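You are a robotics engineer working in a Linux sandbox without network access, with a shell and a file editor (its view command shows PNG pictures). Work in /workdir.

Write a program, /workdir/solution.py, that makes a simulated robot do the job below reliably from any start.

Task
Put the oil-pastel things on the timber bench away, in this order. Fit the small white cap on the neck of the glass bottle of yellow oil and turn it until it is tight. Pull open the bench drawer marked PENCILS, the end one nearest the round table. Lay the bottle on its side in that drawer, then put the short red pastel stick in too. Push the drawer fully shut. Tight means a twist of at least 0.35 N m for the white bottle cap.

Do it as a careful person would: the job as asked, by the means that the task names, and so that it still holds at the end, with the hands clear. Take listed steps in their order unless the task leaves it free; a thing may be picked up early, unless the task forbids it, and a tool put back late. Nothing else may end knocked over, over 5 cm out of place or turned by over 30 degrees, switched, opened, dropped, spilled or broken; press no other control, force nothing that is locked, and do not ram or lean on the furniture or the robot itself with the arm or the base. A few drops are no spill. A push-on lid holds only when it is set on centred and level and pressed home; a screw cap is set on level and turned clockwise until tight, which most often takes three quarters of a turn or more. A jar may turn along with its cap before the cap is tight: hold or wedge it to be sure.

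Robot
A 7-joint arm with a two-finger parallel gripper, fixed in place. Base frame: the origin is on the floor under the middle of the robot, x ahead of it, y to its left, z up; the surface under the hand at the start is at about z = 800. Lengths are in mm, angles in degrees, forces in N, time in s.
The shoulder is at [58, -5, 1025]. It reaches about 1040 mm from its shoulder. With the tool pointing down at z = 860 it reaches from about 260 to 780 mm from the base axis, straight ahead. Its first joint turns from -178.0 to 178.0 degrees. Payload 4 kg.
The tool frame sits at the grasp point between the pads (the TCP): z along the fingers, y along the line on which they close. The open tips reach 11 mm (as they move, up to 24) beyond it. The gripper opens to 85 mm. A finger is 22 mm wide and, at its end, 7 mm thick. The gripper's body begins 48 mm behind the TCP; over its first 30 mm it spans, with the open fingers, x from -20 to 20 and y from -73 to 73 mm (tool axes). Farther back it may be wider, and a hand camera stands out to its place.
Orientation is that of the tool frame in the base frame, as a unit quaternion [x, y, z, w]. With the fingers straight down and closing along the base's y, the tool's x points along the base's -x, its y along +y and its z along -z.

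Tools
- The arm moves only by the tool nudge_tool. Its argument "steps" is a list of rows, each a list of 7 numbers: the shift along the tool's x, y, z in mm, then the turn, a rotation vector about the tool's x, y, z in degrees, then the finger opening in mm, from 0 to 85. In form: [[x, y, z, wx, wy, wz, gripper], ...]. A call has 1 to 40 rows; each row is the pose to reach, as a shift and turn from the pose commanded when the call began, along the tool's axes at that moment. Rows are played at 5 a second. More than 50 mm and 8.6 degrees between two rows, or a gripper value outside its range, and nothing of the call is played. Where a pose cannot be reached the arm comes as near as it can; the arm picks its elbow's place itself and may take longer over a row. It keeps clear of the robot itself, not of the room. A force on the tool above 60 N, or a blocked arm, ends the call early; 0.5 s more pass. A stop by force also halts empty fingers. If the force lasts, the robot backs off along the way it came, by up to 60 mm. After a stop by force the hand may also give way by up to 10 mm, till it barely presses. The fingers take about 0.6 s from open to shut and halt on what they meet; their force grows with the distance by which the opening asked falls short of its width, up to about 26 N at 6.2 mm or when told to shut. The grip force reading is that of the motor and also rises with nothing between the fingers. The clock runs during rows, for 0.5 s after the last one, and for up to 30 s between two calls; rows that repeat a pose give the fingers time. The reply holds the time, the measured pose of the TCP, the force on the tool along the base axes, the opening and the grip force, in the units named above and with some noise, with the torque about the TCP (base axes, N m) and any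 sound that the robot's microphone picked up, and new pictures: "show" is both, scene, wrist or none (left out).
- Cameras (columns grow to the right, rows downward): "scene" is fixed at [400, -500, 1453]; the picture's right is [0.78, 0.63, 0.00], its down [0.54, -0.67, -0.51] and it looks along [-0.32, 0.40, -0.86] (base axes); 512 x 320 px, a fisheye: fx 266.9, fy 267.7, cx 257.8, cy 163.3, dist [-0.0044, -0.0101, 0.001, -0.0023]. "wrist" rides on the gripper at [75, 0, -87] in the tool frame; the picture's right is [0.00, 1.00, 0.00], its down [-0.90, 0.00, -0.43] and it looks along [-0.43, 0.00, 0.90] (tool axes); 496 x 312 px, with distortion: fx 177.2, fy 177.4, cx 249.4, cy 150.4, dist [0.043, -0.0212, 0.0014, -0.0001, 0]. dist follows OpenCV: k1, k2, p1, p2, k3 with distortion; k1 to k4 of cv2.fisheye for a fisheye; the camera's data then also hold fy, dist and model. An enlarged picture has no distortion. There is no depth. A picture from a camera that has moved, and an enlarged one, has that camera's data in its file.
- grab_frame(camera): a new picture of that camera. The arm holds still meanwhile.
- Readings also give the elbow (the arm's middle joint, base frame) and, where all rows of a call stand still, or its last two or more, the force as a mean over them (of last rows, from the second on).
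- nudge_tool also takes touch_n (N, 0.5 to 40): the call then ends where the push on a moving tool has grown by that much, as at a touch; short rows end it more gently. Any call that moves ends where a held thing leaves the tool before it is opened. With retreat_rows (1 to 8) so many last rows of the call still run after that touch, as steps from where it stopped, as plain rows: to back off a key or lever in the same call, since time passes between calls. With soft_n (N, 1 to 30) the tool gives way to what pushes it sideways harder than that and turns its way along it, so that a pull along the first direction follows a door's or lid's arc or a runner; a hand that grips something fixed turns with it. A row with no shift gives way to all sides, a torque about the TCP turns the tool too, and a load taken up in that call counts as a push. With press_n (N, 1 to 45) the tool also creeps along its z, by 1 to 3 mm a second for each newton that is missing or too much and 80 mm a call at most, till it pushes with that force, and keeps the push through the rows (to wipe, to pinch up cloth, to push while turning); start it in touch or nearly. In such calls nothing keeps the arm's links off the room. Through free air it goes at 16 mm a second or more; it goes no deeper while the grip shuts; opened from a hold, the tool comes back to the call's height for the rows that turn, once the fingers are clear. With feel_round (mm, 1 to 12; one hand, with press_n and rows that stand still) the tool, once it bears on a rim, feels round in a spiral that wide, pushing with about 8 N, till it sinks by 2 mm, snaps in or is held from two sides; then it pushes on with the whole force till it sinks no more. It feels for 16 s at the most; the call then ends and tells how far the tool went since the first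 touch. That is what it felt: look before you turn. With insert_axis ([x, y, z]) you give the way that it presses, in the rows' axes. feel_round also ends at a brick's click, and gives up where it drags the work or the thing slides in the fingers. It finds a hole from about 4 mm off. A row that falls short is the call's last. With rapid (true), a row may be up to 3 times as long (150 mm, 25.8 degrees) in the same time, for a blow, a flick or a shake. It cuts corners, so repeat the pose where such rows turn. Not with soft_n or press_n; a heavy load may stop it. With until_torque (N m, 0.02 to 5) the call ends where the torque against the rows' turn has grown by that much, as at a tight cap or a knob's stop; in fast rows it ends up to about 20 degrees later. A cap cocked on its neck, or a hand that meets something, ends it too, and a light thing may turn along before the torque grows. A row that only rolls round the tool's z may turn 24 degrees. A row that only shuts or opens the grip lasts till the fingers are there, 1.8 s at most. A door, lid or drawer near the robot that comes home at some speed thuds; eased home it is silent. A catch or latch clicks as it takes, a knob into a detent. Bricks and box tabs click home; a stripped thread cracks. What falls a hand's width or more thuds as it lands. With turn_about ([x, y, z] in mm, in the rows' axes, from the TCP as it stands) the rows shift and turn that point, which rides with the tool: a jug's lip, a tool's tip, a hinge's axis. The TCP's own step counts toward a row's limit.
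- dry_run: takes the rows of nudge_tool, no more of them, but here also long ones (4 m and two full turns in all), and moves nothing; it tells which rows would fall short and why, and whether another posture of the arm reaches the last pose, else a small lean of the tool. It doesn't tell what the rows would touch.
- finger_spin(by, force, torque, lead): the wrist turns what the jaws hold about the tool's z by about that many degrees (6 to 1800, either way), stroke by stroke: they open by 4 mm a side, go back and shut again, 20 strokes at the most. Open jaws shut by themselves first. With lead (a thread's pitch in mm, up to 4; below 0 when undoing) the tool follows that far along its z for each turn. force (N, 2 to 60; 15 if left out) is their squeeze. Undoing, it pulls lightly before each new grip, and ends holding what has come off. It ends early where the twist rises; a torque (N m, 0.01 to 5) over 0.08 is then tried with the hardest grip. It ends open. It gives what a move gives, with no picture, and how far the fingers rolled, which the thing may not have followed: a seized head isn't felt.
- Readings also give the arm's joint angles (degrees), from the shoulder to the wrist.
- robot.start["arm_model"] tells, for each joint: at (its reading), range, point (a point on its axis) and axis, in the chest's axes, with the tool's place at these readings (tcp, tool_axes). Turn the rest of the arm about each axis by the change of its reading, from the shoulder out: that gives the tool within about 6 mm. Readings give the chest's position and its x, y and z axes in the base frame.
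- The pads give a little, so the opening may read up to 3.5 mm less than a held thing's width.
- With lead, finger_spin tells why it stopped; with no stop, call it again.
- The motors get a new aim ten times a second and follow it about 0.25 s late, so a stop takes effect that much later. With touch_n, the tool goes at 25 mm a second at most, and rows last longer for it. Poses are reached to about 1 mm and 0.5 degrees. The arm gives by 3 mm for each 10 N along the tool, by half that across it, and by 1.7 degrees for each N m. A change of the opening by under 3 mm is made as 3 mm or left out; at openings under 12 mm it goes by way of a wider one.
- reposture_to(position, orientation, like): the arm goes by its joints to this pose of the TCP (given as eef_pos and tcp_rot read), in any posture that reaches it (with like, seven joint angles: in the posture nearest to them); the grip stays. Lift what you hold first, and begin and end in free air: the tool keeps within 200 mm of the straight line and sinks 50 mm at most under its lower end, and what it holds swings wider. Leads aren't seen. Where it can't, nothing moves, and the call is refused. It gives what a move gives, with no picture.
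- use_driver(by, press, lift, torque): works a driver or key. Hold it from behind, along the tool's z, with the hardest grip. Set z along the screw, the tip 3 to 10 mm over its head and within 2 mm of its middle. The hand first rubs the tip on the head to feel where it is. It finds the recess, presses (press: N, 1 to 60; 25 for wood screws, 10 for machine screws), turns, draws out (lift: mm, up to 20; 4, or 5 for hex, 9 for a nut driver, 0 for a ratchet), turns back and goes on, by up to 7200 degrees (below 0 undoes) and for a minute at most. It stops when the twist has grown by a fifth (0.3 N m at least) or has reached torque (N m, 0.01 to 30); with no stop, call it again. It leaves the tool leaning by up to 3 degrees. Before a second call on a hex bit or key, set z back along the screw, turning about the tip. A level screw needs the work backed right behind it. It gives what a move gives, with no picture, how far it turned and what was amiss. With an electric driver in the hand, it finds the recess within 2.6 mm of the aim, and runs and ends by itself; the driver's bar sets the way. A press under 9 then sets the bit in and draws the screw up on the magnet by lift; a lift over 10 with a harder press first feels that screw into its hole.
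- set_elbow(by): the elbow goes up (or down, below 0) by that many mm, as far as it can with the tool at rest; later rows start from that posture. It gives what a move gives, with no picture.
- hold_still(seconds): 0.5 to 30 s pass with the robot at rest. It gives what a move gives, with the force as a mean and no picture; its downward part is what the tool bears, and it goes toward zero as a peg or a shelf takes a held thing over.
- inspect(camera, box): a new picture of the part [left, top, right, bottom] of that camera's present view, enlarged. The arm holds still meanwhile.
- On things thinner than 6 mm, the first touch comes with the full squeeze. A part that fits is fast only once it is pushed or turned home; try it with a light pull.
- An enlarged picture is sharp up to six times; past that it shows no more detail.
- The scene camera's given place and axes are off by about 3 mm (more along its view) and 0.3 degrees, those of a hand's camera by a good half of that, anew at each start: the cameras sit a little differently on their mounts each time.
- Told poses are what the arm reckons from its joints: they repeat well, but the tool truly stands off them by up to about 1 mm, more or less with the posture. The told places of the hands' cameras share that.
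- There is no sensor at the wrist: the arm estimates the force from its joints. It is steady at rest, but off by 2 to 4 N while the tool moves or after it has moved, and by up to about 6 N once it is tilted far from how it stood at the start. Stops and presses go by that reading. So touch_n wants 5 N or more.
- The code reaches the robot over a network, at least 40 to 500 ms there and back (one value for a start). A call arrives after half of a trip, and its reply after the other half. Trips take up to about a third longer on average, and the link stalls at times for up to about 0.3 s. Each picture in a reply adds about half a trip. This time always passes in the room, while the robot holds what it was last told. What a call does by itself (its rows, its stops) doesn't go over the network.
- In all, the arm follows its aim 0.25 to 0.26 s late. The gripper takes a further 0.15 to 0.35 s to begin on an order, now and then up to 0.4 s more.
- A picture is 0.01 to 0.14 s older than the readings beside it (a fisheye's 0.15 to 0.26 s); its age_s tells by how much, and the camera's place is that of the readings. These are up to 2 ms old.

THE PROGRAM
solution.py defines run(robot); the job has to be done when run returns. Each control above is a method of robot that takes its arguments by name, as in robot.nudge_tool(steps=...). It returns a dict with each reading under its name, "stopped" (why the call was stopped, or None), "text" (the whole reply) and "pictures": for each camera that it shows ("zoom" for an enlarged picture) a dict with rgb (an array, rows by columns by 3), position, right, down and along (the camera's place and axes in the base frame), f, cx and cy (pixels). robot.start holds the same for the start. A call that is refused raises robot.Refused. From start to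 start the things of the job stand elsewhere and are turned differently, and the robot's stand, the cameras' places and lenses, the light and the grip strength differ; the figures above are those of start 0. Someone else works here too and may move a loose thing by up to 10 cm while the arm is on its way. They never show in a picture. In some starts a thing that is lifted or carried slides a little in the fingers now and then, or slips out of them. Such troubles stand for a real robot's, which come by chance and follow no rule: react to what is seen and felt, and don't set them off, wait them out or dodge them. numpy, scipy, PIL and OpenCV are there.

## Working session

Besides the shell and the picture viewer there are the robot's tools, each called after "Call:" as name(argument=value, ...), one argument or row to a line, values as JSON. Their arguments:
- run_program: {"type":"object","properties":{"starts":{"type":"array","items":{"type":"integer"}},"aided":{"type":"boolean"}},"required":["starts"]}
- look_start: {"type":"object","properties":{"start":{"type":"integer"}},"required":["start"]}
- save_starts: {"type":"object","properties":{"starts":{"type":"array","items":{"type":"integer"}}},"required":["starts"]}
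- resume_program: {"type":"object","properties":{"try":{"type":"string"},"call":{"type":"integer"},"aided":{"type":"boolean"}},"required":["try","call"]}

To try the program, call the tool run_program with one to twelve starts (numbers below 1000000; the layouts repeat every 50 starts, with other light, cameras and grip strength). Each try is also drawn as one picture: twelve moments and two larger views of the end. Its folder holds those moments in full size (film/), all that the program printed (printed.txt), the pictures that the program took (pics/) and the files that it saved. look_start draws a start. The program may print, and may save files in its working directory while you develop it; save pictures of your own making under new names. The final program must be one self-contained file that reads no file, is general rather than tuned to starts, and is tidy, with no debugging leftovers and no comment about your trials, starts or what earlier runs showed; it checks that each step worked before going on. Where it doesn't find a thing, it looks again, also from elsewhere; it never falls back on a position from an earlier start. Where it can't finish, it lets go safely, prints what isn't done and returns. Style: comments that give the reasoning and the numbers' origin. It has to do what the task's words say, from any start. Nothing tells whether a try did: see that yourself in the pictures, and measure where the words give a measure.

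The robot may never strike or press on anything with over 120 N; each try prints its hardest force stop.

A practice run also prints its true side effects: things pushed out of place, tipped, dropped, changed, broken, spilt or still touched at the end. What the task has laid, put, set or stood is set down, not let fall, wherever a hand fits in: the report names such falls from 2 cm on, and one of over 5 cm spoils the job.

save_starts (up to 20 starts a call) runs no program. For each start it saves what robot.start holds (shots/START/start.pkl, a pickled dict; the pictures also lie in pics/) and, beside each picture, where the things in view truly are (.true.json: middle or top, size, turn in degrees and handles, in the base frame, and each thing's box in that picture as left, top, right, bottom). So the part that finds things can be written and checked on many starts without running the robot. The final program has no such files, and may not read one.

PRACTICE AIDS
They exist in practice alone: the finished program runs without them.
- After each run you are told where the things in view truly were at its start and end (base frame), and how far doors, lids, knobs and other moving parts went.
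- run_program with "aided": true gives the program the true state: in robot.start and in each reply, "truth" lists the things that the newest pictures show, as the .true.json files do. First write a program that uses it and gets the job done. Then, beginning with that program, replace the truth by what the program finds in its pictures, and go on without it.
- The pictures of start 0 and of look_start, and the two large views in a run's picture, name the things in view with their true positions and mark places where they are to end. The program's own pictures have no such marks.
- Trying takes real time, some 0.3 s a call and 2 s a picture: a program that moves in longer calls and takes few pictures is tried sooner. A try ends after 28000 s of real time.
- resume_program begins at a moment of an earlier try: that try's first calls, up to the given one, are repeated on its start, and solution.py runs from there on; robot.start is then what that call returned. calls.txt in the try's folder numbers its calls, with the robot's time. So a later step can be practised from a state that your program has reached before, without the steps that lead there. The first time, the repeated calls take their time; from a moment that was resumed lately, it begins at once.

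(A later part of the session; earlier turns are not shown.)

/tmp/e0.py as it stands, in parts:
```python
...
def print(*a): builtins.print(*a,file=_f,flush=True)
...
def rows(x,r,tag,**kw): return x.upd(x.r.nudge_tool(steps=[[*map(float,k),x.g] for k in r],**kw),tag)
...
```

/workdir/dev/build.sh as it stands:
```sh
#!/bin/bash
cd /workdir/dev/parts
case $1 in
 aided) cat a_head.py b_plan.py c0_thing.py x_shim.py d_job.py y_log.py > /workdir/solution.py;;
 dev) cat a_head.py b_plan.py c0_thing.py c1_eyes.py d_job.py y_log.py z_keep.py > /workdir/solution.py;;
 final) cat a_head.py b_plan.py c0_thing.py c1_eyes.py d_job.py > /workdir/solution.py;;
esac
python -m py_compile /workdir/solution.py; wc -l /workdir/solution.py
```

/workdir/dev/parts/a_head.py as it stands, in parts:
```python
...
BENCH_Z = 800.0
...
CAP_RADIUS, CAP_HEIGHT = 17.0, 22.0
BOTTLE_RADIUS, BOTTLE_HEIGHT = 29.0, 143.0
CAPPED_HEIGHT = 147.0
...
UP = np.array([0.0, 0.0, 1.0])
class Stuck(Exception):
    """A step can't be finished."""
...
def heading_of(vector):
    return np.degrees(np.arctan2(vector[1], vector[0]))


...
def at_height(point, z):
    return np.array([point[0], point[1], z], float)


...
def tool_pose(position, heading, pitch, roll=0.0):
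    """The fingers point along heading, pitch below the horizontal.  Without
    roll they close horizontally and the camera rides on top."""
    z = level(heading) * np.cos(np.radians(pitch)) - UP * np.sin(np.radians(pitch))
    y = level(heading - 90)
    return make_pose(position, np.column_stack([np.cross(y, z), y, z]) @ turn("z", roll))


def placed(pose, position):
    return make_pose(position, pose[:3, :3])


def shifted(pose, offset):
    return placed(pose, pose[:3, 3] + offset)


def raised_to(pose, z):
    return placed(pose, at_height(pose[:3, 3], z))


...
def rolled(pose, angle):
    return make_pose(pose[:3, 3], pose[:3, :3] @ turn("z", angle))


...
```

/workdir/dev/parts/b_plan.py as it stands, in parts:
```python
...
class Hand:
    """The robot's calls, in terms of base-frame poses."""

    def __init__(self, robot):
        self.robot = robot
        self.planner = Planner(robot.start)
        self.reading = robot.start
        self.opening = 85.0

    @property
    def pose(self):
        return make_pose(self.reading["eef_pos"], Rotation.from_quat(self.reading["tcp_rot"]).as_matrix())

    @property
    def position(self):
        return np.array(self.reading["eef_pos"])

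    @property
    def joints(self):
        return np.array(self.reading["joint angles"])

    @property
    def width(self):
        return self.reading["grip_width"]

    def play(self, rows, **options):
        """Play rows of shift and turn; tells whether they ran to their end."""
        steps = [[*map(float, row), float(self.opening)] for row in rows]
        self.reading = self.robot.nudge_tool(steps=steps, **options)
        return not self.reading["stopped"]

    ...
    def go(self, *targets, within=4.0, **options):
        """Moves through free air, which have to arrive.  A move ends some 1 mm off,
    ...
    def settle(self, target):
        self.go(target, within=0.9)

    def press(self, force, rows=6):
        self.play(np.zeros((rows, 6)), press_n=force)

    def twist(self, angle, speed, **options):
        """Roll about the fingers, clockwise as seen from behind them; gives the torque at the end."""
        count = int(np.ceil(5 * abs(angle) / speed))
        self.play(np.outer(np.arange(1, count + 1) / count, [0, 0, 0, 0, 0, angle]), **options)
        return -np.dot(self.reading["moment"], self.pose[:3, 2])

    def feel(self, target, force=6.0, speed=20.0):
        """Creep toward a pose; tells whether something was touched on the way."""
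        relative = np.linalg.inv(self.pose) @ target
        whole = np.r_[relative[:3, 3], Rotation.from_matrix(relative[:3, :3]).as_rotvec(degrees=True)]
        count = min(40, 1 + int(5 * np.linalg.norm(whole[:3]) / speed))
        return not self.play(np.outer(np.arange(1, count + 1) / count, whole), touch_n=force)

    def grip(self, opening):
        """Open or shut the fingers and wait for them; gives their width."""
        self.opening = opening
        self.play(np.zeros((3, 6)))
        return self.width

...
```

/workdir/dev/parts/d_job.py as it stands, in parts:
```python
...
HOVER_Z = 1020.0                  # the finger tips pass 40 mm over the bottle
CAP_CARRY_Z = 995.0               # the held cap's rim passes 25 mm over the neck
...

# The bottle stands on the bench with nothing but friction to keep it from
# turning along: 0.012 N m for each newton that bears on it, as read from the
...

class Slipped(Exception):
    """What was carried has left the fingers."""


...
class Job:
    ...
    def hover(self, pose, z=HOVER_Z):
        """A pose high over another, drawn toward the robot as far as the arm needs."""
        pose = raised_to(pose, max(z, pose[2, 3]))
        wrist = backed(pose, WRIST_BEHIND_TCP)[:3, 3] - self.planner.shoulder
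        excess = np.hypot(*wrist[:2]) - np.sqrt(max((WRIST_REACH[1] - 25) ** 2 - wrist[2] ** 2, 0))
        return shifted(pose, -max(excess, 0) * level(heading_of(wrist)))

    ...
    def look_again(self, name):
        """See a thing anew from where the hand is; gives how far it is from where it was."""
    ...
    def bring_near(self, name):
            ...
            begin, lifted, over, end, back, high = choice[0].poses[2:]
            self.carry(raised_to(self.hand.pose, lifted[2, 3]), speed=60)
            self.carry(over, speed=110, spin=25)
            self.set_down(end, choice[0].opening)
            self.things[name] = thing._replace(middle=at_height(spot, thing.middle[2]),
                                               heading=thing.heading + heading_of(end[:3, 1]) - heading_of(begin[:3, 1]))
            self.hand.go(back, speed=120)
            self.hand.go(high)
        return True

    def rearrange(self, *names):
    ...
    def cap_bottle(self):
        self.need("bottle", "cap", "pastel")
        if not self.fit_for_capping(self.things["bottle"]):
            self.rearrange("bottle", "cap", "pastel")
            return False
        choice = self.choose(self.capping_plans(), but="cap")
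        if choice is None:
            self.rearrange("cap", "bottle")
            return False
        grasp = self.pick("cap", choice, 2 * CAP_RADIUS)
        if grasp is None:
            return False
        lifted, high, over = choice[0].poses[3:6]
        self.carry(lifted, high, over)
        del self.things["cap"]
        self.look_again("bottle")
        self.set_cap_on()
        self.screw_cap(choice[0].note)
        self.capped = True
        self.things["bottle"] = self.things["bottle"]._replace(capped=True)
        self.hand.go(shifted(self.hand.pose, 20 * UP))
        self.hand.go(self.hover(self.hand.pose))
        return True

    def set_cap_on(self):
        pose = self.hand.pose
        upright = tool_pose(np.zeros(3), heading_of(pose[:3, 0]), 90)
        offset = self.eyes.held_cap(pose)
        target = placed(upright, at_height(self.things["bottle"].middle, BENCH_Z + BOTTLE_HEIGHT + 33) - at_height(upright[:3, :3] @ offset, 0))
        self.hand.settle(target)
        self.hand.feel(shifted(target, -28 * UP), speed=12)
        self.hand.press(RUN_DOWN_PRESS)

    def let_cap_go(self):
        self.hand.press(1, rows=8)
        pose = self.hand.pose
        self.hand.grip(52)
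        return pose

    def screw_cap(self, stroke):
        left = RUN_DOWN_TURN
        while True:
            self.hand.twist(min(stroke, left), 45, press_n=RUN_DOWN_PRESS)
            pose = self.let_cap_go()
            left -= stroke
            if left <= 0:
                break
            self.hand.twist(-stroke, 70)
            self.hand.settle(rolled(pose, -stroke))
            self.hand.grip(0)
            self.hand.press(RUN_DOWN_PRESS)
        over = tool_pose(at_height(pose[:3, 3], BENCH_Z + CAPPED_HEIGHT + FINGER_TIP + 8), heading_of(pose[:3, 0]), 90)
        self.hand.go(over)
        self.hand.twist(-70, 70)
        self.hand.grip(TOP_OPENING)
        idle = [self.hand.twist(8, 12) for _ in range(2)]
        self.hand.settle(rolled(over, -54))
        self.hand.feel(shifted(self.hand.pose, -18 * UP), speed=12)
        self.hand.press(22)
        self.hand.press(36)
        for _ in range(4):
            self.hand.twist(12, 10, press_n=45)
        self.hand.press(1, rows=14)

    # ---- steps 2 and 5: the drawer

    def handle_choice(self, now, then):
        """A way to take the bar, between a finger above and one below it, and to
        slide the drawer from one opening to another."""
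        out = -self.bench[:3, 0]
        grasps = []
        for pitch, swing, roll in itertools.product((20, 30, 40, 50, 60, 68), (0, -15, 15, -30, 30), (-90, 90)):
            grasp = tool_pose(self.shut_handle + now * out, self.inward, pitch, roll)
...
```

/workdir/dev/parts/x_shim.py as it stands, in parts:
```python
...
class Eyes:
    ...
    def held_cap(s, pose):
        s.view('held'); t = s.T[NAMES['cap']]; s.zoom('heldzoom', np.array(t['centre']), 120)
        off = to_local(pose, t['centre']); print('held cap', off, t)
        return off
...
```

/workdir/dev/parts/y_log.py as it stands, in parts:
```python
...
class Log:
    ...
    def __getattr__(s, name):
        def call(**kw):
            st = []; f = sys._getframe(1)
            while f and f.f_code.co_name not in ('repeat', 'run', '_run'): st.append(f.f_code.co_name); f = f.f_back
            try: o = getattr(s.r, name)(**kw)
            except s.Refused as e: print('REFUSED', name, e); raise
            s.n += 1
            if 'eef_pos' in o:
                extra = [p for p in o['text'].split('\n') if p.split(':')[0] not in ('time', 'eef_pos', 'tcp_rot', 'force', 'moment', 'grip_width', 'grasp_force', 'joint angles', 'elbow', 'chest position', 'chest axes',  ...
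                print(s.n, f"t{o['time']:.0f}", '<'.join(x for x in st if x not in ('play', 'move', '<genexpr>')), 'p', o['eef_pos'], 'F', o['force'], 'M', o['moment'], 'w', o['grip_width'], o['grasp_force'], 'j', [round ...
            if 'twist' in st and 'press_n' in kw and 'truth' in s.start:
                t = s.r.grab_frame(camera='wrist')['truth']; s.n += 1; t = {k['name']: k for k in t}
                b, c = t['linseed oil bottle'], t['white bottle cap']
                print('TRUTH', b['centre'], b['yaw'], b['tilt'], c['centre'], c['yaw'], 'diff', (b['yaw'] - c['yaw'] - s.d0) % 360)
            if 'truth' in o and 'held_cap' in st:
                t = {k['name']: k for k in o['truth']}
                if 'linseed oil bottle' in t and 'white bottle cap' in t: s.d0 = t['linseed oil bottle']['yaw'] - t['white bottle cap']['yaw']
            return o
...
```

```bash
cd /workdir; python - <<'EOF'
import re
p='dev/parts/d_job.py'; s=open(p).read()
a=s.index("# The bottle stands on the bench with nothing but friction"); b=s.index("class Slipped")
s=s[:a]+'''# Nothing but friction keeps the bottle from turning along with its cap: the
# wrist torque shows 0.0116 N m for each newton on its foot, 4 of them its own.
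# So 44 N on the cap hold it up to 0.55 N m, and beyond that it slips, which
# spares the thread.  The pads can't pass that much on; the palm can.
TIGHT = 0.35
RUN_DOWN_PRESS, TIGHTEN_PRESS = 10.0, 44.0
RUN_DOWN_TURN = 270.0             # the cap seats about 245 degrees after it is set on
PALM = 49.0                       # behind the TCP
NECK_PLAY = 1.5                   # how far off the neck's axis the cap still goes on


'''+s[b:]
a=s.index("    def set_cap_on(self):"); b=s.index("    # ---- steps 2 and 5")
s=s[:a]+'''    def set_cap_on(self):
        """Lower the held cap onto the neck.  Where it lands on the rim it is lifted and
        tried at the likeliest place that is left: sliding it about would tip the bottle."""
        upright = tool_pose(np.zeros(3), heading_of(self.hand.pose[:3, 0]), 90)
        held = self.eyes.held_cap(self.hand.pose)
        neck = at_height(self.things["bottle"].middle, BENCH_Z + BOTTLE_HEIGHT)
        on_rim = neck + CAP_HEIGHT / 2 * UP - upright[:3, :3] @ held
        self.hand.go(placed(upright, on_rim + 8 * UP))
        self.look_again("bottle")
        on_rim[:2] += self.things["bottle"].middle[:2] - neck[:2]
        places = np.array([(x, y, 0) for x in np.arange(-6, 6.1, 0.5) for y in np.arange(-6, 6.1, 0.5)])
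        fits = 1 / (1 + np.exp(4 * (np.linalg.norm(places[:, None] - places, axis=-1) - NECK_PLAY)))
        chance = (1 + np.sum(places ** 2, axis=1) / 4) ** -2.5
        for _ in range(14):
            aim = placed(upright, on_rim + places[np.argmax(fits @ chance)])
            self.hand.settle(shifted(aim, 4 * UP))
            self.hand.feel(shifted(aim, -22 * UP), speed=12)
            landed = self.hand.position - on_rim
            if landed[2] < -9:
                return
            chance *= 1 - 0.9 * fits[np.argmin(np.linalg.norm(places - at_height(landed, 0), axis=1))]
            self.hand.go(shifted(self.hand.pose, 4 * UP))
        raise Stuck("the cap didn't go onto the neck")

    def run_cap_down(self, stroke):
        """Turn the cap between the pads till it seats; the bottle then turns along."""
        left = RUN_DOWN_TURN
        while True:
            self.hand.press(RUN_DOWN_PRESS)
            self.hand.twist(min(stroke, left), 45, press_n=RUN_DOWN_PRESS)
            self.hand.press(1, rows=8)
            pose = self.hand.pose
            self.hand.grip(85)
            left -= stroke
            if left <= 0:
                return
            self.hand.twist(-stroke, 70)
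            self.hand.settle(rolled(pose, -stroke))
            self.hand.grip(0)

    def tighten_cap(self):
        """Press the palm on the cap and turn; tells whether the torque rose past tight."""
        self.hand.twist(-60, 70)
        pose = self.hand.pose
        on_cap = tool_pose(at_height(pose[:3, 3], BENCH_Z + CAPPED_HEIGHT - PALM), heading_of(pose[:3, 0]), 90)
        self.hand.go(shifted(on_cap, 25 * UP), speed=80)
        self.hand.feel(shifted(on_cap, -10 * UP), speed=15)
        print('PALM AT', self.hand.position[2] + PALM)
        # The arm sags outward as it presses, which would lever the bottle onto its
        # rim.  Giving way by 0.4 mm a newton takes that push off again.
        idle, given = self.hand.side_force, np.zeros(3)
        for force in (16, 24, 32, 39, TIGHTEN_PRESS, TIGHTEN_PRESS):
            way = 0.4 * (self.hand.side_force - idle)
            self.hand.press(force, shift=way)
            given += way
        before = self.hand.torque
        self.hand.twist(30, 8, press_n=TIGHTEN_PRESS, until_torque=TIGHT + 0.05)
        print('TORQUE', self.hand.reading['stopped'], self.hand.torque - before)
        self.hand.twist(10, 8, press_n=TIGHTEN_PRESS)
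        print('TORQUE', self.hand.reading['stopped'], self.hand.torque - before)
        self.hand.press(1, rows=14, shift=-given)
        self.hand.go(shifted(on_cap, 30 * UP), speed=60)
        self.hand.go(raised_to(on_cap, HOVER_Z))

'''+s[b:]
s=s.replace('''        self.screw_cap(choice[0].note)
''','''        self.run_cap_down(choice[0].note)
        self.tighten_cap()
''').replace('''        self.hand.go(shifted(self.hand.pose, 20 * UP))
        self.hand.go(self.hover(self.hand.pose))
        return True
''','''        return True
''').replace('''        self.hand.go(raised_to(on_cap, HOVER_Z))
''','''        self.hand.go(raised_to(on_cap, CAP_CARRY_Z), self.hover(on_cap))
''')
open(p,'w').write(s)
p='dev/parts/b_plan.py'; s=open(p).read()
s=s.replace('''    def press(self, force, rows=6):
        self.play(np.zeros((rows, 6)), press_n=force)
''','''    def press(self, force, rows=6, shift=(0, 0, 0)):
        """Push along the fingers; a shift is made in the first half of the rows."""
        parts = np.minimum(1, 2 * np.arange(1, rows + 1) / rows)
        self.play(np.outer(parts, np.r_[shift @ self.pose[:3, :3], 0, 0, 0]), press_n=force)
''').replace('''behind them; gives the torque at the end."""''','''behind them."""''').replace('''        self.play(np.outer(np.arange(1, count + 1) / count, [0, 0, 0, 0, 0, angle]), **options)
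        return -np.dot(self.reading["moment"], self.pose[:3, 2])
''','''        return self.play(np.outer(np.arange(1, count + 1) / count, [0, 0, 0, 0, 0, angle]), **options)
''').replace('''    def play(self, rows, **options):
        """Play rows''','''    @property
    def side_force(self):
        return at_height(self.reading["force"], 0)

    @property
    def torque(self):
        """What works against a clockwise roll."""
        return -np.dot(self.reading["moment"], self.pose[:3, 2])

    def play(self, rows, **options):
        """Play rows''')
open(p,'w').write(s)
EOF
dev/build.sh aided
```

```text
1212 /workdir/solution.py
```

Call:
run_program(
  starts=[108,111,112,113],
  aided=true,
)

```text
start 108: the program ran to its end; ended at 300 s after 161 calls; force stops 0; side effects: none; picture: runs/024_start108/film.png
truly, at the start (base frame, mm): linseed oil bottle middle [205.0, 895.0, 871.0], turned -85.0 degrees; pencils drawer middle [233.0, 697.0, 670.0], slid to 0.0 (shut 0.0, open 340.0); dark red pastel middle [94.0, 725.0, 806.0], turned 30.0 degrees
truly, at the end (base frame, mm): pencils drawer middle [233.0, 697.0, 670.0], slid to -0.0 (shut 0.0, open 340.0)
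truly, parts that move: pencils drawer slides from 0 (shut) to 340 (open) mm: 0 at the start, 0 to 267.7 on the way, -0 at the end; rags drawer slides from 0 (shut) to 340 (open) mm: 0 at the start, 0 to 0 on the way, 0 at the end

start 111: the program ran to its end; ended at 293 s after 184 calls; force stops 0; side effects: none; picture: runs/024_start111/film.png
truly, at the start (base frame, mm): linseed oil bottle middle [765.0, 480.0, 871.0], turned -36.0 degrees; pencils drawer middle [647.0, 317.0, 670.0], slid to 0.0 (shut 0.0, open 340.0); dark red pastel middle [615.0, 337.0, 806.0], turned 10.0 degrees
truly, at the end (base frame, mm): pencils drawer middle [647.0, 317.0, 670.0], slid to -0.0 (shut 0.0, open 340.0)
truly, parts that move: pencils drawer slides from 0 (shut) to 340 (open) mm: 0 at the start, 0 to 267.7 on the way, -0 at the end; rags drawer slides from 0 (shut) to 340 (open) mm: 0 at the start, 0 to 0 on the way, 0 at the end

start 112: the program ran to its end; ended at 274 s after 161 calls; force stops 0; side effects: none; picture: runs/024_start112/film.png
truly, at the start (base frame, mm): linseed oil bottle middle [618.0, 584.0, 871.0], turned -130.0 degrees; pencils drawer middle [728.0, 329.0, 670.0], slid to 0.0 (shut 0.0, open 340.0); dark red pastel middle [602.0, 222.0, 806.0], turned 54.0 degrees; white bottle cap middle [551.0, 410.0, 811.0], turned -45.0 degrees
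truly, at the end (base frame, mm): pencils drawer middle [728.0, 329.0, 670.0], slid to -0.0 (shut 0.0, open 340.0)
truly, parts that move: pencils drawer slides from 0 (shut) to 340 (open) mm: 0 at the start, 0 to 268.6 on the way, -0 at the end; rags drawer slides from 0 (shut) to 340 (open) mm: 0 at the start, 0 to 0 on the way, 0 at the end

start 113: the program ran to its end; ended at 327 s after 182 calls; force stops 0; side effects: none; picture: runs/024_start113/film.png
truly, at the start (base frame, mm): linseed oil bottle middle [853.0, -26.0, 871.0], turned 48.0 degrees; pencils drawer middle [799.0, -308.0, 670.0], slid to 0.0 (shut 0.0, open 340.0); dark red pastel middle [820.0, -213.0, 806.0], turned 134.0 degrees
truly, at the end (base frame, mm): pencils drawer middle [799.0, -308.0, 670.0], slid to -0.0 (shut 0.0, open 340.0)
truly, parts that move: pencils drawer slides from 0 (shut) to 340 (open) mm: 0 at the start, 0 to 265.6 on the way, -0 at the end; rags drawer slides from 0 (shut) to 340 (open) mm: 0 at the start, 0 to 0 on the way, 0 at the end
```

```bash
cd /workdir; for s in 108 111 112 113; do echo == $s; grep -E "TRUTH|TORQUE|PALM|MOVED|NOT IN|TILTED|REFUSED|left the|feel<set_cap" runs/024_start$s/log.txt | cut -c1-230; done; grep tighten runs/024_start113/log.txt | cut -c1-200
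```

```text
== 108
61 t97 feel<set_cap_on<cap_bottle p [220.2, 611.6, 954.0] F [-1.0, 0.0, -0.5] M [0.19, -0.09, 0.09] w 33.5 22.7 j [71, 50, -13, 46, 10, 84, 131] stopped in row 11: the force on the tool changed by as much as was asked; the command
TRUTH [223.0, 611.0, 872.0] -85.0 0 [222.0, 611.0, 936.0] 94.0 diff 247.0
PALM AT 947.5
TRUTH [222.0, 612.0, 872.0] -85.0 0 [222.0, 612.0, 936.0] 90.0 diff 251.0
TORQUE stopped in row 4: the torque grew by the amount asked; the commanded pose is now the measured one 0.046476303765779395
TRUTH [220.0, 615.0, 872.0] -94.0 0 [220.0, 615.0, 936.0] 81.0 diff 251.0
TORQUE None 0.20763036355207093
MOVED Thing(name='bottle', middle=array([220. , 611. , 871.5]), heading=0.0, lying=False, capped=True) -> Thing(name='bottle', middle=array([220. , 615. , 873.5]), heading=0.0, lying=False, capped=True)
TILTED {'name': 'linseed oil bottle', 'centre': [192.0, 400.0, 667.0], 'size': [58.0, 57.0, 143.0], 'yaw': -151.0, 'tilt': 90, 'foot_top_z': [626.0, 708.0]}
MOVED Thing(name='bottle', middle=array([192.2, 395.9, 667. ]), heading=np.float64(300.0), lying=True, capped=True) -> Thing(name='bottle', middle=array([192., 400., 667.]), heading=np.float64(300.0), lying=True, capped=True)
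== 111
83 t112 feel<set_cap_on<cap_bottle p [666.6, 166.5, 949.0] F [0.7, 2.1, -1.5] M [-0.28, -0.07, 0.19] w 34.0 43.4 j [12, 49, -7, 48, 6, 82, 127] stopped in row 11: the force on the tool changed by as much as was asked; the commande
TRUTH [668.0, 161.0, 872.0] -112.0 1 [667.0, 162.0, 936.0] 3.0 diff 244.0
PALM AT 947.6
TRUTH [668.0, 161.0, 872.0] -112.0 0 [668.0, 161.0, 936.0] -6.0 diff 253.0
TORQUE stopped in row 7: the torque grew by the amount asked; the commanded pose is now the measured one 0.009864894946754486
TRUTH [670.0, 163.0, 871.0] -120.0 0 [670.0, 163.0, 936.0] -15.0 diff 254.0
TORQUE None 0.2551434369676393
MOVED Thing(name='bottle', middle=array([665. , 167. , 871.5]), heading=0.0, lying=False, capped=True) -> Thing(name='bottle', middle=array([670. , 164. , 873.5]), heading=0.0, lying=False, capped=True)
TILTED {'name': 'linseed oil bottle', 'centre': [348.0, 274.0, 667.0], 'size': [58.0, 57.0, 143.0], 'yaw': 58.0, 'tilt': 90, 'foot_top_z': [632.0, 702.0]}
== 112
59 t88 feel<set_cap_on<cap_bottle p [612.3, 320.4, 954.2] F [0.4, 0.8, 0.3] M [-0.03, -0.1, 0.22] w 33.6 29.0 j [32, 51, 5, 44, -4, 85, 132] stopped in row 11: the force on the tool changed by as much as was asked; the commanded p
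TRUTH [613.0, 321.0, 871.0] 159.0 0 [613.0, 321.0, 936.0] 44.0 diff 246.0
PALM AT 947.7
TRUTH [614.0, 322.0, 872.0] 158.0 0 [614.0, 322.0, 936.0] 28.0 diff 261.0
TORQUE stopped in row 12: the torque grew by the amount asked; the commanded pose is now the measured one -0.06756843350246475
TRUTH [615.0, 326.0, 871.0] 149.0 0 [615.0, 325.0, 936.0] 19.0 diff 261.0
TORQUE None -0.05325741738267985
MOVED Thing(name='bottle', middle=array([613. , 321. , 871.5]), heading=0.0, lying=False, capped=True) -> Thing(name='bottle', middle=array([615. , 325. , 873.5]), heading=0.0, lying=False, capped=True)
TILTED {'name': 'linseed oil bottle', 'centre': [529.0, 64.0, 666.0], 'size': [58.0, 57.0, 143.0], 'yaw': 135.0, 'tilt': 90, 'foot_top_z': [638.0, 695.0]}
== 113
59 t97 feel<set_cap_on<cap_bottle p [696.2, -93.1, 954.1] F [1.0, -1.4, -0.1] M [0.19, 0.26, 0.09] w 34.4 30.6 j [-8, 52, 2, 43, -1, 86, 127] stopped in row 12: the force on the tool changed by as much as was asked; the commanded 
TRUTH [696.0, -92.0, 872.0] 49.0 0 [696.0, -92.0, 936.0] 47.0 diff 247.0
PALM AT 947.6
TRUTH [697.0, -93.0, 872.0] 48.0 0 [697.0, -93.0, 936.0] 34.0 diff 259.0
TORQUE stopped in row 9: the torque grew by the amount asked; the commanded pose is now the measured one -0.08605207752319938
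TRUTH [700.0, -91.0, 871.0] 39.0 0 [700.0, -91.0, 936.0] 26.0 diff 258.0
TORQUE None 0.10876931227252512
REFUSED reposture_to it found no way there; nothing moved
MOVED Thing(name='bottle', middle=array([697. , -93. , 871.5]), heading=0.0, lying=False, capped=True) -> Thing(name='bottle', middle=array([700. , -91. , 873.5]), heading=0.0, lying=False, capped=True)
TILTED {'name': 'linseed oil bottle', 'centre': [577.0, -573.0, 666.0], 'size': [58.0, 57.0, 143.0], 'yaw': 16.0, 'tilt': 90, 'foot_top_z': [631.0, 701.0]}
MOVED Thing(name='bottle', middle=array([ 591. , -567.7,  667. ]), heading=np.float64(105.0), lying=True, capped=True) -> Thing(name='bottle', middle=array([ 577., -573.,  666.]), heading=np.float64(105.0), lying=True, capped=True
65 t114 twist<tighten_cap<cap_bottle p [696.4, -92.4, 950.5] F [1.5, -0.9, -0.2] M [-0.16, 0.27, -0.04] w 85.1 0.0 j [3, 53, 34, 45, -27, 88, -71] 
66 t115 go<tighten_cap<cap_bottle p [696.6, -92.7, 922.2] F [-0.1, -0.7, 0.3] M [-0.12, 0.02, 0.13] w 85.1 0.1 j [3, 54, 34, 47, -27, 84, -70] 
67 t118 feel<tighten_cap<cap_bottle p [696.6, -92.9, 898.6] F [2.0, -0.8, 1.5] M [-0.06, 0.42, 0.29] w 85.1 0.1 j [4, 55, 33, 51, -27, 80, -70] stopped in row 12: the force on the tool changed by as m
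68 t120 press<tighten_cap<cap_bottle p [697.1, -92.9, 898.3] F [0.5, -0.9, 16.7] M [-0.07, 0.53, 0.29] w 85.1 0.0 j [4, 55, 33, 52, -27, 79, -70] mean force: [1.22, -1.04, 13.09]
69 t122 press<tighten_cap<cap_bottle p [697.4, -93.1, 898.3] F [-0.8, 0.0, 24.1] M [-0.08, 0.57, 0.28] w 85.1 0.1 j [4, 54, 33, 52, -27, 79, -69] mean force: [-0.63, -0.12, 23.61]
70 t124 press<tighten_cap<cap_bottle p [697.6, -93.1, 898.2] F [-0.5, -0.7, 31.4] M [-0.03, 0.66, 0.29] w 85.1 0.1 j [4, 54, 33, 52, -27, 78, -69] mean force: [-0.49, -0.57, 31.32]
71 t126 press<tighten_cap<cap_bottle p [697.9, -93.1, 898.2] F [-0.9, -0.1, 39.0] M [-0.01, 0.72, 0.28] w 85.1 0.0 j [4, 54, 33, 52, -27, 78, -69] mean force: [-0.94, -0.13, 38.82]
72 t128 press<tighten_cap<cap_bottle p [697.9, -93.1, 898.1] F [0.6, -0.7, 43.8] M [0.03, 0.84, 0.29] w 85.1 0.0 j [4, 54, 33, 53, -27, 78, -69] mean force: [0.5, -0.73, 43.71]
73 t130 press<tighten_cap<cap_bottle p [697.7, -93.1, 898.1] F [2.8, -0.7, 43.5] M [0.01, 0.91, 0.28] w 85.1 0.0 j [4, 54, 33, 53, -27, 78, -69] mean force: [2.65, -0.59, 43.97]
74 t133 twist<tighten_cap<cap_bottle p [698.6, -93.2, 898.7] F [-1.5, -1.3, 5.3] M [-0.23, 0.1, 0.19] w 85.1 0.1 j [5, 55, 35, 52, -29, 79, -80] stopped in row 9: the torque grew by the amount asked; 
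76 t135 twist<tighten_cap<cap_bottle p [702.6, -91.5, 898.1] F [-6.1, -0.2, 41.6] M [0.05, 0.58, 0.39] w 85.1 0.0 j [6, 55, 37, 53, -31, 78, -89] 
78 t139 press<tighten_cap<cap_bottle p [703.3, -93.6, 899.5] F [0.3, -1.1, 0.3] M [-0.17, -0.03, 0.07] w 85.1 0.0 j [5, 56, 37, 51, -30, 80, -90] mean force: [0.29, -0.9, 0.73]
79 t141 go<tighten_cap<cap_bottle p [696.1, -93.1, 927.5] F [1.4, -0.2, -1.0] M [-0.18, 0.28, 0.02] w 85.1 0.0 j [3, 54, 33, 47, -26, 84, -71] 
80 t143 go<tighten_cap<cap_bottle p [696.1, -91.7, 995.0] F [3.3, -1.1, 0.3] M [-0.1, 0.33, 0.12] w 85.1 0.0 j [0, 53, 32, 36, -26, 96, -74] 
81 t144 go<tighten_cap<cap_bottle p [686.2, -91.2, 1020.1] F [-0.2, -3.2, -0.7] M [0.39, 0.18, 0.01] w 85.1 0.1 j [1, 51, 33, 35, -25, 98, -74] 
```

```bash
cd /workdir; grep -E "held cap|carry|set_down|grip<pick|set_cap" runs/024_start111/log.txt | cut -c1-210; grep "held cap" runs/024_*/log.txt | cut -c1-200
```

```text
14 t28 grip<pick<bring_near<rearrange<cap_bottle p [686.0, 426.0, 1020.1] F [-0.5, 3.6, -0.6] M [-0.25, 0.16, -0.42] w 85.3 0.0 j [35, 37, 2, 99, 0, -24, -1] mean force: [-0.54, 3.68, -0.54]
26 t38 grip<pick<bring_near<rearrange<cap_bottle p [763.2, 479.0, 865.2] F [-2.6, 4.1, 2.2] M [-0.32, -0.12, -0.6] w 56.8 43.8 j [34, 61, 0, 81, 0, -30, 0] mean force: [-1.93, 3.52, 1.41]
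27 t38 carry<bring_near<rearrange<cap_bottle p [763.6, 476.9, 865.6] F [-0.7, 4.6, -3.2] M [-0.39, 0.2, -0.83] w 56.8 43.8 j [34, 61, 0, 81, 0, -30, 0] 
28 t44 carry<bring_near<rearrange<cap_bottle p [662.8, 169.2, 874.0] F [-1.2, 5.1, -5.1] M [-0.23, -0.18, -0.74] w 56.8 43.9 j [49, 51, 17, 115, -56, -49, 4] 
29 t46 feel<set_down<bring_near<rearrange<cap_bottle p [662.4, 168.6, 864.7] F [-1.5, 2.4, -3.5] M [-0.15, -0.28, -0.14] w 56.8 43.2 j [48, 53, 17, 115, -55, -50, 3] stopped in row 7: the force on the tool chan
30 t48 grip<set_down<bring_near<rearrange<cap_bottle p [662.4, 168.6, 864.8] F [-1.6, 2.4, -1.8] M [-0.1, -0.27, -0.23] w 85.3 0.1 j [48, 53, 17, 115, -55, -50, 3] mean force: [-1.68, 2.38, -2.37]
35 t62 grip<pick<bring_near<rearrange<cap_bottle p [556.5, 477.2, 1020.4] F [0.7, 3.9, -3.6] M [-0.62, 0.09, -0.17] w 60.3 0.1 j [44, 50, 1, 36, -1, 85, 1] mean force: [0.74, 3.86, -3.55]
48 t72 grip<pick<bring_near<rearrange<cap_bottle p [578.4, 498.7, 828.0] F [-1.5, 2.8, -2.9] M [-0.35, -0.27, -0.23] w 34.0 43.3 j [44, 60, 1, 48, 0, 61, 0] mean force: [-1.5, 2.85, -2.94]
49 t73 carry<bring_near<rearrange<cap_bottle p [578.1, 498.7, 835.9] F [-2.1, 2.7, -4.1] M [-0.45, -0.36, -0.24] w 34.0 43.4 j [44, 60, 0, 48, 0, 62, 0] 
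50 t74 carry<bring_near<rearrange<cap_bottle p [543.8, 481.2, 836.3] F [1.3, 2.3, -2.5] M [-0.29, 0.16, 0.02] w 34.0 43.2 j [45, 54, 0, 60, 0, 56, 0] 
51 t76 feel<set_down<bring_near<rearrange<cap_bottle p [543.4, 480.4, 828.0] F [0.2, 1.0, -1.6] M [-0.2, 0.12, -0.03] w 34.0 43.5 j [45, 55, 0, 61, 0, 55, 0] stopped in row 7: the force on the tool changed by a
52 t78 grip<set_down<bring_near<rearrange<cap_bottle p [543.4, 480.5, 828.0] F [0.3, 1.0, -1.8] M [-0.17, 0.12, -0.02] w 60.1 0.2 j [45, 55, 0, 61, 0, 55, 0] mean force: [0.28, 1.01, -1.71]
56 t90 grip<pick<cap_bottle p [508.1, 445.9, 1019.8] F [0.7, 1.8, -1.9] M [-0.33, 0.16, -0.18] w 60.1 0.1 j [42, 50, -8, 35, 6, 95, 98] mean force: [0.71, 1.79, -1.9]
68 t99 grip<pick<cap_bottle p [546.2, 480.7, 826.8] F [-1.7, 1.6, -1.9] M [-0.31, -0.29, 0.05] w 34.0 43.7 j [43, 64, -6, 40, 5, 76, 98] mean force: [-1.64, 1.63, -1.69]
69 t100 carry<cap_bottle p [544.0, 482.0, 866.0] F [0.0, 3.2, -2.3] M [-0.55, -0.05, -0.01] w 34.0 43.4 j [43, 63, -6, 36, 6, 82, 98] 
70 t102 carry<cap_bottle p [516.7, 453.9, 995.4] F [-1.1, 2.2, -3.7] M [-0.45, -0.15, 0.09] w 34.0 44.0 j [43, 52, -7, 34, 6, 94, 98] 
71 t105 carry<cap_bottle p [666.3, 167.7, 993.8] F [-2.5, 3.9, -2.9] M [-0.76, -0.27, 0.11] w 34.0 43.6 j [13, 49, -7, 41, 5, 90, 127] 
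held cap [ 1.2 -0.5 10.8] {'name': 'white bottle cap', 'centre': [665.0, 168.0, 983.0], 'size': [34.0, 34.0, 22.0], 'yaw': -87.0, 'tilt': 0, 'foot_top_z': [972.0, 994.0]}
76 t106 go<set_cap_on<cap_bottle p [665.6, 166.6, 972.8] F [-0.1, 2.0, -4.1] M [-0.3, -0.14, 0.04] w 34.0 43.3 j [13, 48, -7, 46, 5, 85, 127] 
79 t107 go<settle<set_cap_on<cap_bottle p [667.1, 166.9, 969.4] F [0.0, 2.4, -2.8] M [-0.47, -0.03, 0.06] w 34.0 44.2 j [12, 49, -7, 45, 5, 86, 127] 
80 t108 go<settle<set_cap_on<cap_bottle p [665.6, 166.9, 969.4] F [1.2, 2.6, -3.6] M [-0.46, 0.2, -0.13] w 34.0 43.9 j [13, 49, -7, 46, 6, 86, 127] 
81 t109 go<settle<set_cap_on<cap_bottle p [666.2, 165.9, 968.2] F [0.4, 3.2, -3.2] M [-0.56, 0.06, -0.03] w 34.0 44.0 j [13, 49, -7, 46, 6, 86, 127] 
82 t110 go<settle<set_cap_on<cap_bottle p [666.7, 167.3, 968.1] F [-0.3, 1.5, -3.9] M [-0.29, -0.07, -0.16] w 34.0 43.7 j [13, 49, -7, 46, 6, 86, 127] 
83 t112 feel<set_cap_on<cap_bottle p [666.6, 166.5, 949.0] F [0.7, 2.1, -1.5] M [-0.28, -0.07, 0.19] w 34.0 43.4 j [12, 49, -7, 48, 6, 82, 127] stopped in row 11: the force on the tool changed by as much as was
120 t193 grip<pick<lay_bottle p [597.5, 99.0, 1019.5] F [-1.1, 4.9, 1.1] M [-0.56, 0.19, -0.77] w 85.3 0.1 j [-56, 39, -55, 120, 83, -26, -27] mean force: [-0.9, 5.15, 0.96]
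132 t204 grip<pick<lay_bottle p [668.2, 161.4, 862.6] F [0.5, 2.4, -0.2] M [-0.29, 0.1, -0.39] w 57.3 43.2 j [-31, 61, -37, 113, 52, -35, 11] mean force: [0.31, 2.28, -0.12]
133 t206 carry<lay_bottle p [662.6, 165.1, 896.7] F [-0.1, 3.9, -4.9] M [-0.4, 0.02, -0.51] w 57.3 43.5 j [-32, 56, -40, 114, 52, -33, 8] 
134 t208 carry<lay_bottle p [586.5, 192.1, 896.7] F [2.1, 3.0, -6.0] M [-0.27, 0.17, 0.01] w 57.3 43.5 j [-30, 48, -62, 106, 50, 25, 0] 
135 t210 carry<lay_bottle p [508.6, 218.0, 894.2] F [1.6, 2.4, -3.8] M [-0.33, 0.15, 0.07] w 57.3 43.4 j [-10, 48, -62, 91, 44, 65, 11] 
136 t212 carry<lay_bottle p [432.2, 243.5, 894.8] F [-0.5, 1.5, -6.2] M [-0.34, -0.32, 0.03] w 57.3 43.6 j [8, 48, -61, 93, 51, 81, 22] 
137 t214 carry<lay_bottle p [354.9, 272.0, 895.0] F [-0.3, 3.1, -5.6] M [-0.41, -0.13, -0.33] w 57.3 43.0 j [16, 44, -69, 112, 63, 77, 38] 
138 t217 carry<lay_bottle p [355.2, 271.7, 689.8] F [-0.2, 2.2, -7.0] M [-0.46, -0.16, -0.08] w 57.3 43.2 j [26, 67, -50, 117, 91, 66, 13] 
139 t220 feel<set_down<lay_bottle p [355.7, 270.7, 670.6] F [0.7, 3.0, -4.7] M [-0.44, 0.06, -0.17] w 57.3 43.5 j [27, 69, -48, 117, 94, 66, 12] stopped in row 11: the force on the tool changed by as much as wa
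140 t221 grip<set_down<lay_bottle p [355.7, 270.6, 670.6] F [0.7, 2.8, -1.7] M [-0.44, 0.01, -0.19] w 85.3 0.1 j [27, 69, -48, 117, 94, 66, 12] mean force: [0.79, 2.8, -2.06]
148 t240 grip<pick<put_pastel p [601.1, 328.5, 1020.6] F [0.7, 1.8, -2.5] M [-0.32, 0.09, 0.01] w 42.4 0.1 j [34, 50, 9, 35, -7, 96, -108] mean force: [0.8, 1.8, -2.51]
161 t250 grip<pick<put_pastel p [615.1, 336.6, 825.7] F [1.2, 1.9, -0.9] M [-0.38, 0.03, 0.06] w 12.0 43.6 j [35, 58, 9, 53, -8, 69, -107] mean force: [1.16, 1.65, -0.93]
162 t251 carry<put_pastel p [614.9, 337.1, 860.8] F [0.0, 2.8, -2.8] M [-0.47, 0.13, -0.15] w 12.0 43.8 j [34, 56, 9, 51, -8, 73, -107] 
163 t254 carry<put_pastel p [356.7, 389.8, 869.3] F [1.2, 1.6, -3.3] M [-0.17, -0.03, -0.06] w 12.0 44.0 j [61, 35, 12, 93, -9, 53, -135] 
164 t256 carry<put_pastel p [357.3, 389.2, 678.4] F [0.3, 1.7, 0.0] M [-0.19, 0.03, 0.17] w 12.0 44.2 j [57, 55, 7, 98, -13, 28, -131] 
165 t259 feel<set_down<put_pastel p [356.8, 389.8, 663.6] F [-0.9, 2.7, -0.7] M [-0.45, -0.21, -0.02] w 12.0 43.6 j [57, 57, 7, 97, -14, 27, -131] stopped in row 10: the force on the tool changed by as much as 
166 t260 grip<set_down<put_pastel p [357.4, 388.8, 663.7] F [-0.1, 3.5, -1.9] M [-0.55, -0.04, 0.04] w 34.9 0.1 j [57, 57, 7, 97, -14, 27, -131] mean force: [-0.24, 3.47, -1.56]
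runs/024_start108/log.txt:held cap [ 0.1 -0.8 15.1] {'name': 'white bottle cap', 'centre': [219.0, 610.0, 979.0], 'size': [34.0, 34.0, 22.0], 'yaw': 4.0, 'tilt': 0, 'foot_top_z': [968.0, 990.0]}
runs/024_start111/log.txt:held cap [ 1.2 -0.5 10.8] {'name': 'white bottle cap', 'centre': [665.0, 168.0, 983.0], 'size': [34.0, 34.0, 22.0], 'yaw': -87.0, 'tilt': 0, 'foot_top_z': [972.0, 994.0]}
runs/024_start112/log.txt:held cap [-0.3  0.4 15.3] {'name': 'white bottle cap', 'centre': [614.0, 321.0, 979.0], 'size': [34.0, 34.0, 22.0], 'yaw': -46.0, 'tilt': 0, 'foot_top_z': [968.0, 990.0]}
runs/024_start113/log.txt:held cap [-0.1  0.2 15.7] {'name': 'white bottle cap', 'centre': [695.0, -93.0, 979.0], 'size': [34.0, 34.0, 22.0], 'yaw': -44.0, 'tilt': 0, 'foot_top_z': [968.0, 990.0]}
```

```bash
cd /workdir; python - <<'EOF'
p='dev/parts/d_job.py'; s=open(p).read()
a=s.index("    def tighten_cap(self):"); b=s.index("    # ---- steps 2 and 5")
s=s[:a]+'''    def tighten_cap(self):
        """Press the palm on the cap and turn; gives the torque that was reached."""
        pose = self.hand.pose
        on_cap = tool_pose(at_height(pose[:3, 3], BENCH_Z + CAPPED_HEIGHT - PALM), heading_of(pose[:3, 0]), 90)
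        self.hand.go(rolled(shifted(on_cap, 18 * UP), -65), speed=80)
        # The force readings have an offset, so the same steps are made in free air first.
        idle = np.mean([self.hand.turn_step(4) for _ in range(4)], axis=0)
        self.hand.settle(placed(self.hand.pose, on_cap[:3, 3] + 12 * UP))
        self.hand.feel(shifted(self.hand.pose, -22 * UP), speed=15)
        print('PALM AT', self.hand.position[2] + PALM)
        # The arm sags outward as it presses, which would lever the bottle onto its
        # rim.  Giving way by 0.4 mm a newton takes that push off again.
        load, given, torques = idle, np.zeros(3), []
        for force, angle in [(16, 0), (24, 0), (32, 0), (39, 0), (TIGHTEN_PRESS, 0)] + [(TIGHTEN_PRESS, 4)] * 9:
            way = 0.4 * at_height(load - idle, 0)
            load = self.hand.turn_step(angle, way, press_n=force)
            given += way
            torques.append(load[2] - idle[2])
        print('TORQUE', np.round(np.array(torques) * 100), idle)
        self.hand.turn_step(0, -given, rows=14, press_n=1)
        self.hand.go(placed(self.hand.pose, on_cap[:3, 3] + 30 * UP), speed=60)
        self.hand.go(raised_to(on_cap, CAP_CARRY_Z), self.hover(on_cap))

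'''+s[b:]
open(p,'w').write(s)
p='dev/parts/b_plan.py'; s=open(p).read()
a=s.index("    def press(self, force"); b=s.index("    def twist(self")
s=s[:a]+'''    def press(self, force, rows=6):
        self.play(np.zeros((rows, 6)), press_n=force)

    def turn_step(self, angle, shift=(0, 0, 0), rows=5, **options):
        """Roll a little with the fingers pointing down, and shift early on the way.
        Gives the horizontal force on the hand, x and y, and the torque against the roll."""
        parts = np.arange(1, rows + 1) / rows
        self.play(np.hstack([np.outer(np.minimum(1, 2 * parts), shift @ self.pose[:3, :3]),
                             np.outer(parts, (0, 0, angle))]), **options)
        return np.r_[self.reading["force"][:2], self.reading["moment"][2]]

'''+s[b:]
a=s.index("    @property\n    def side_force"); b=s.index("    def play(self, rows")
s=s[:a]+s[b:]
open(p,'w').write(s)
p='dev/parts/y_log.py'; s=open(p).read()
s=s.replace("if 'twist' in st and 'press_n' in kw and","if ('twist' in st and 'press_n' in kw or kw.get('press_n') == 1 and 'tighten_cap' in st) and")
open(p,'w').write(s)
EOF
dev/build.sh aided
```

```text
1208 /workdir/solution.py
```

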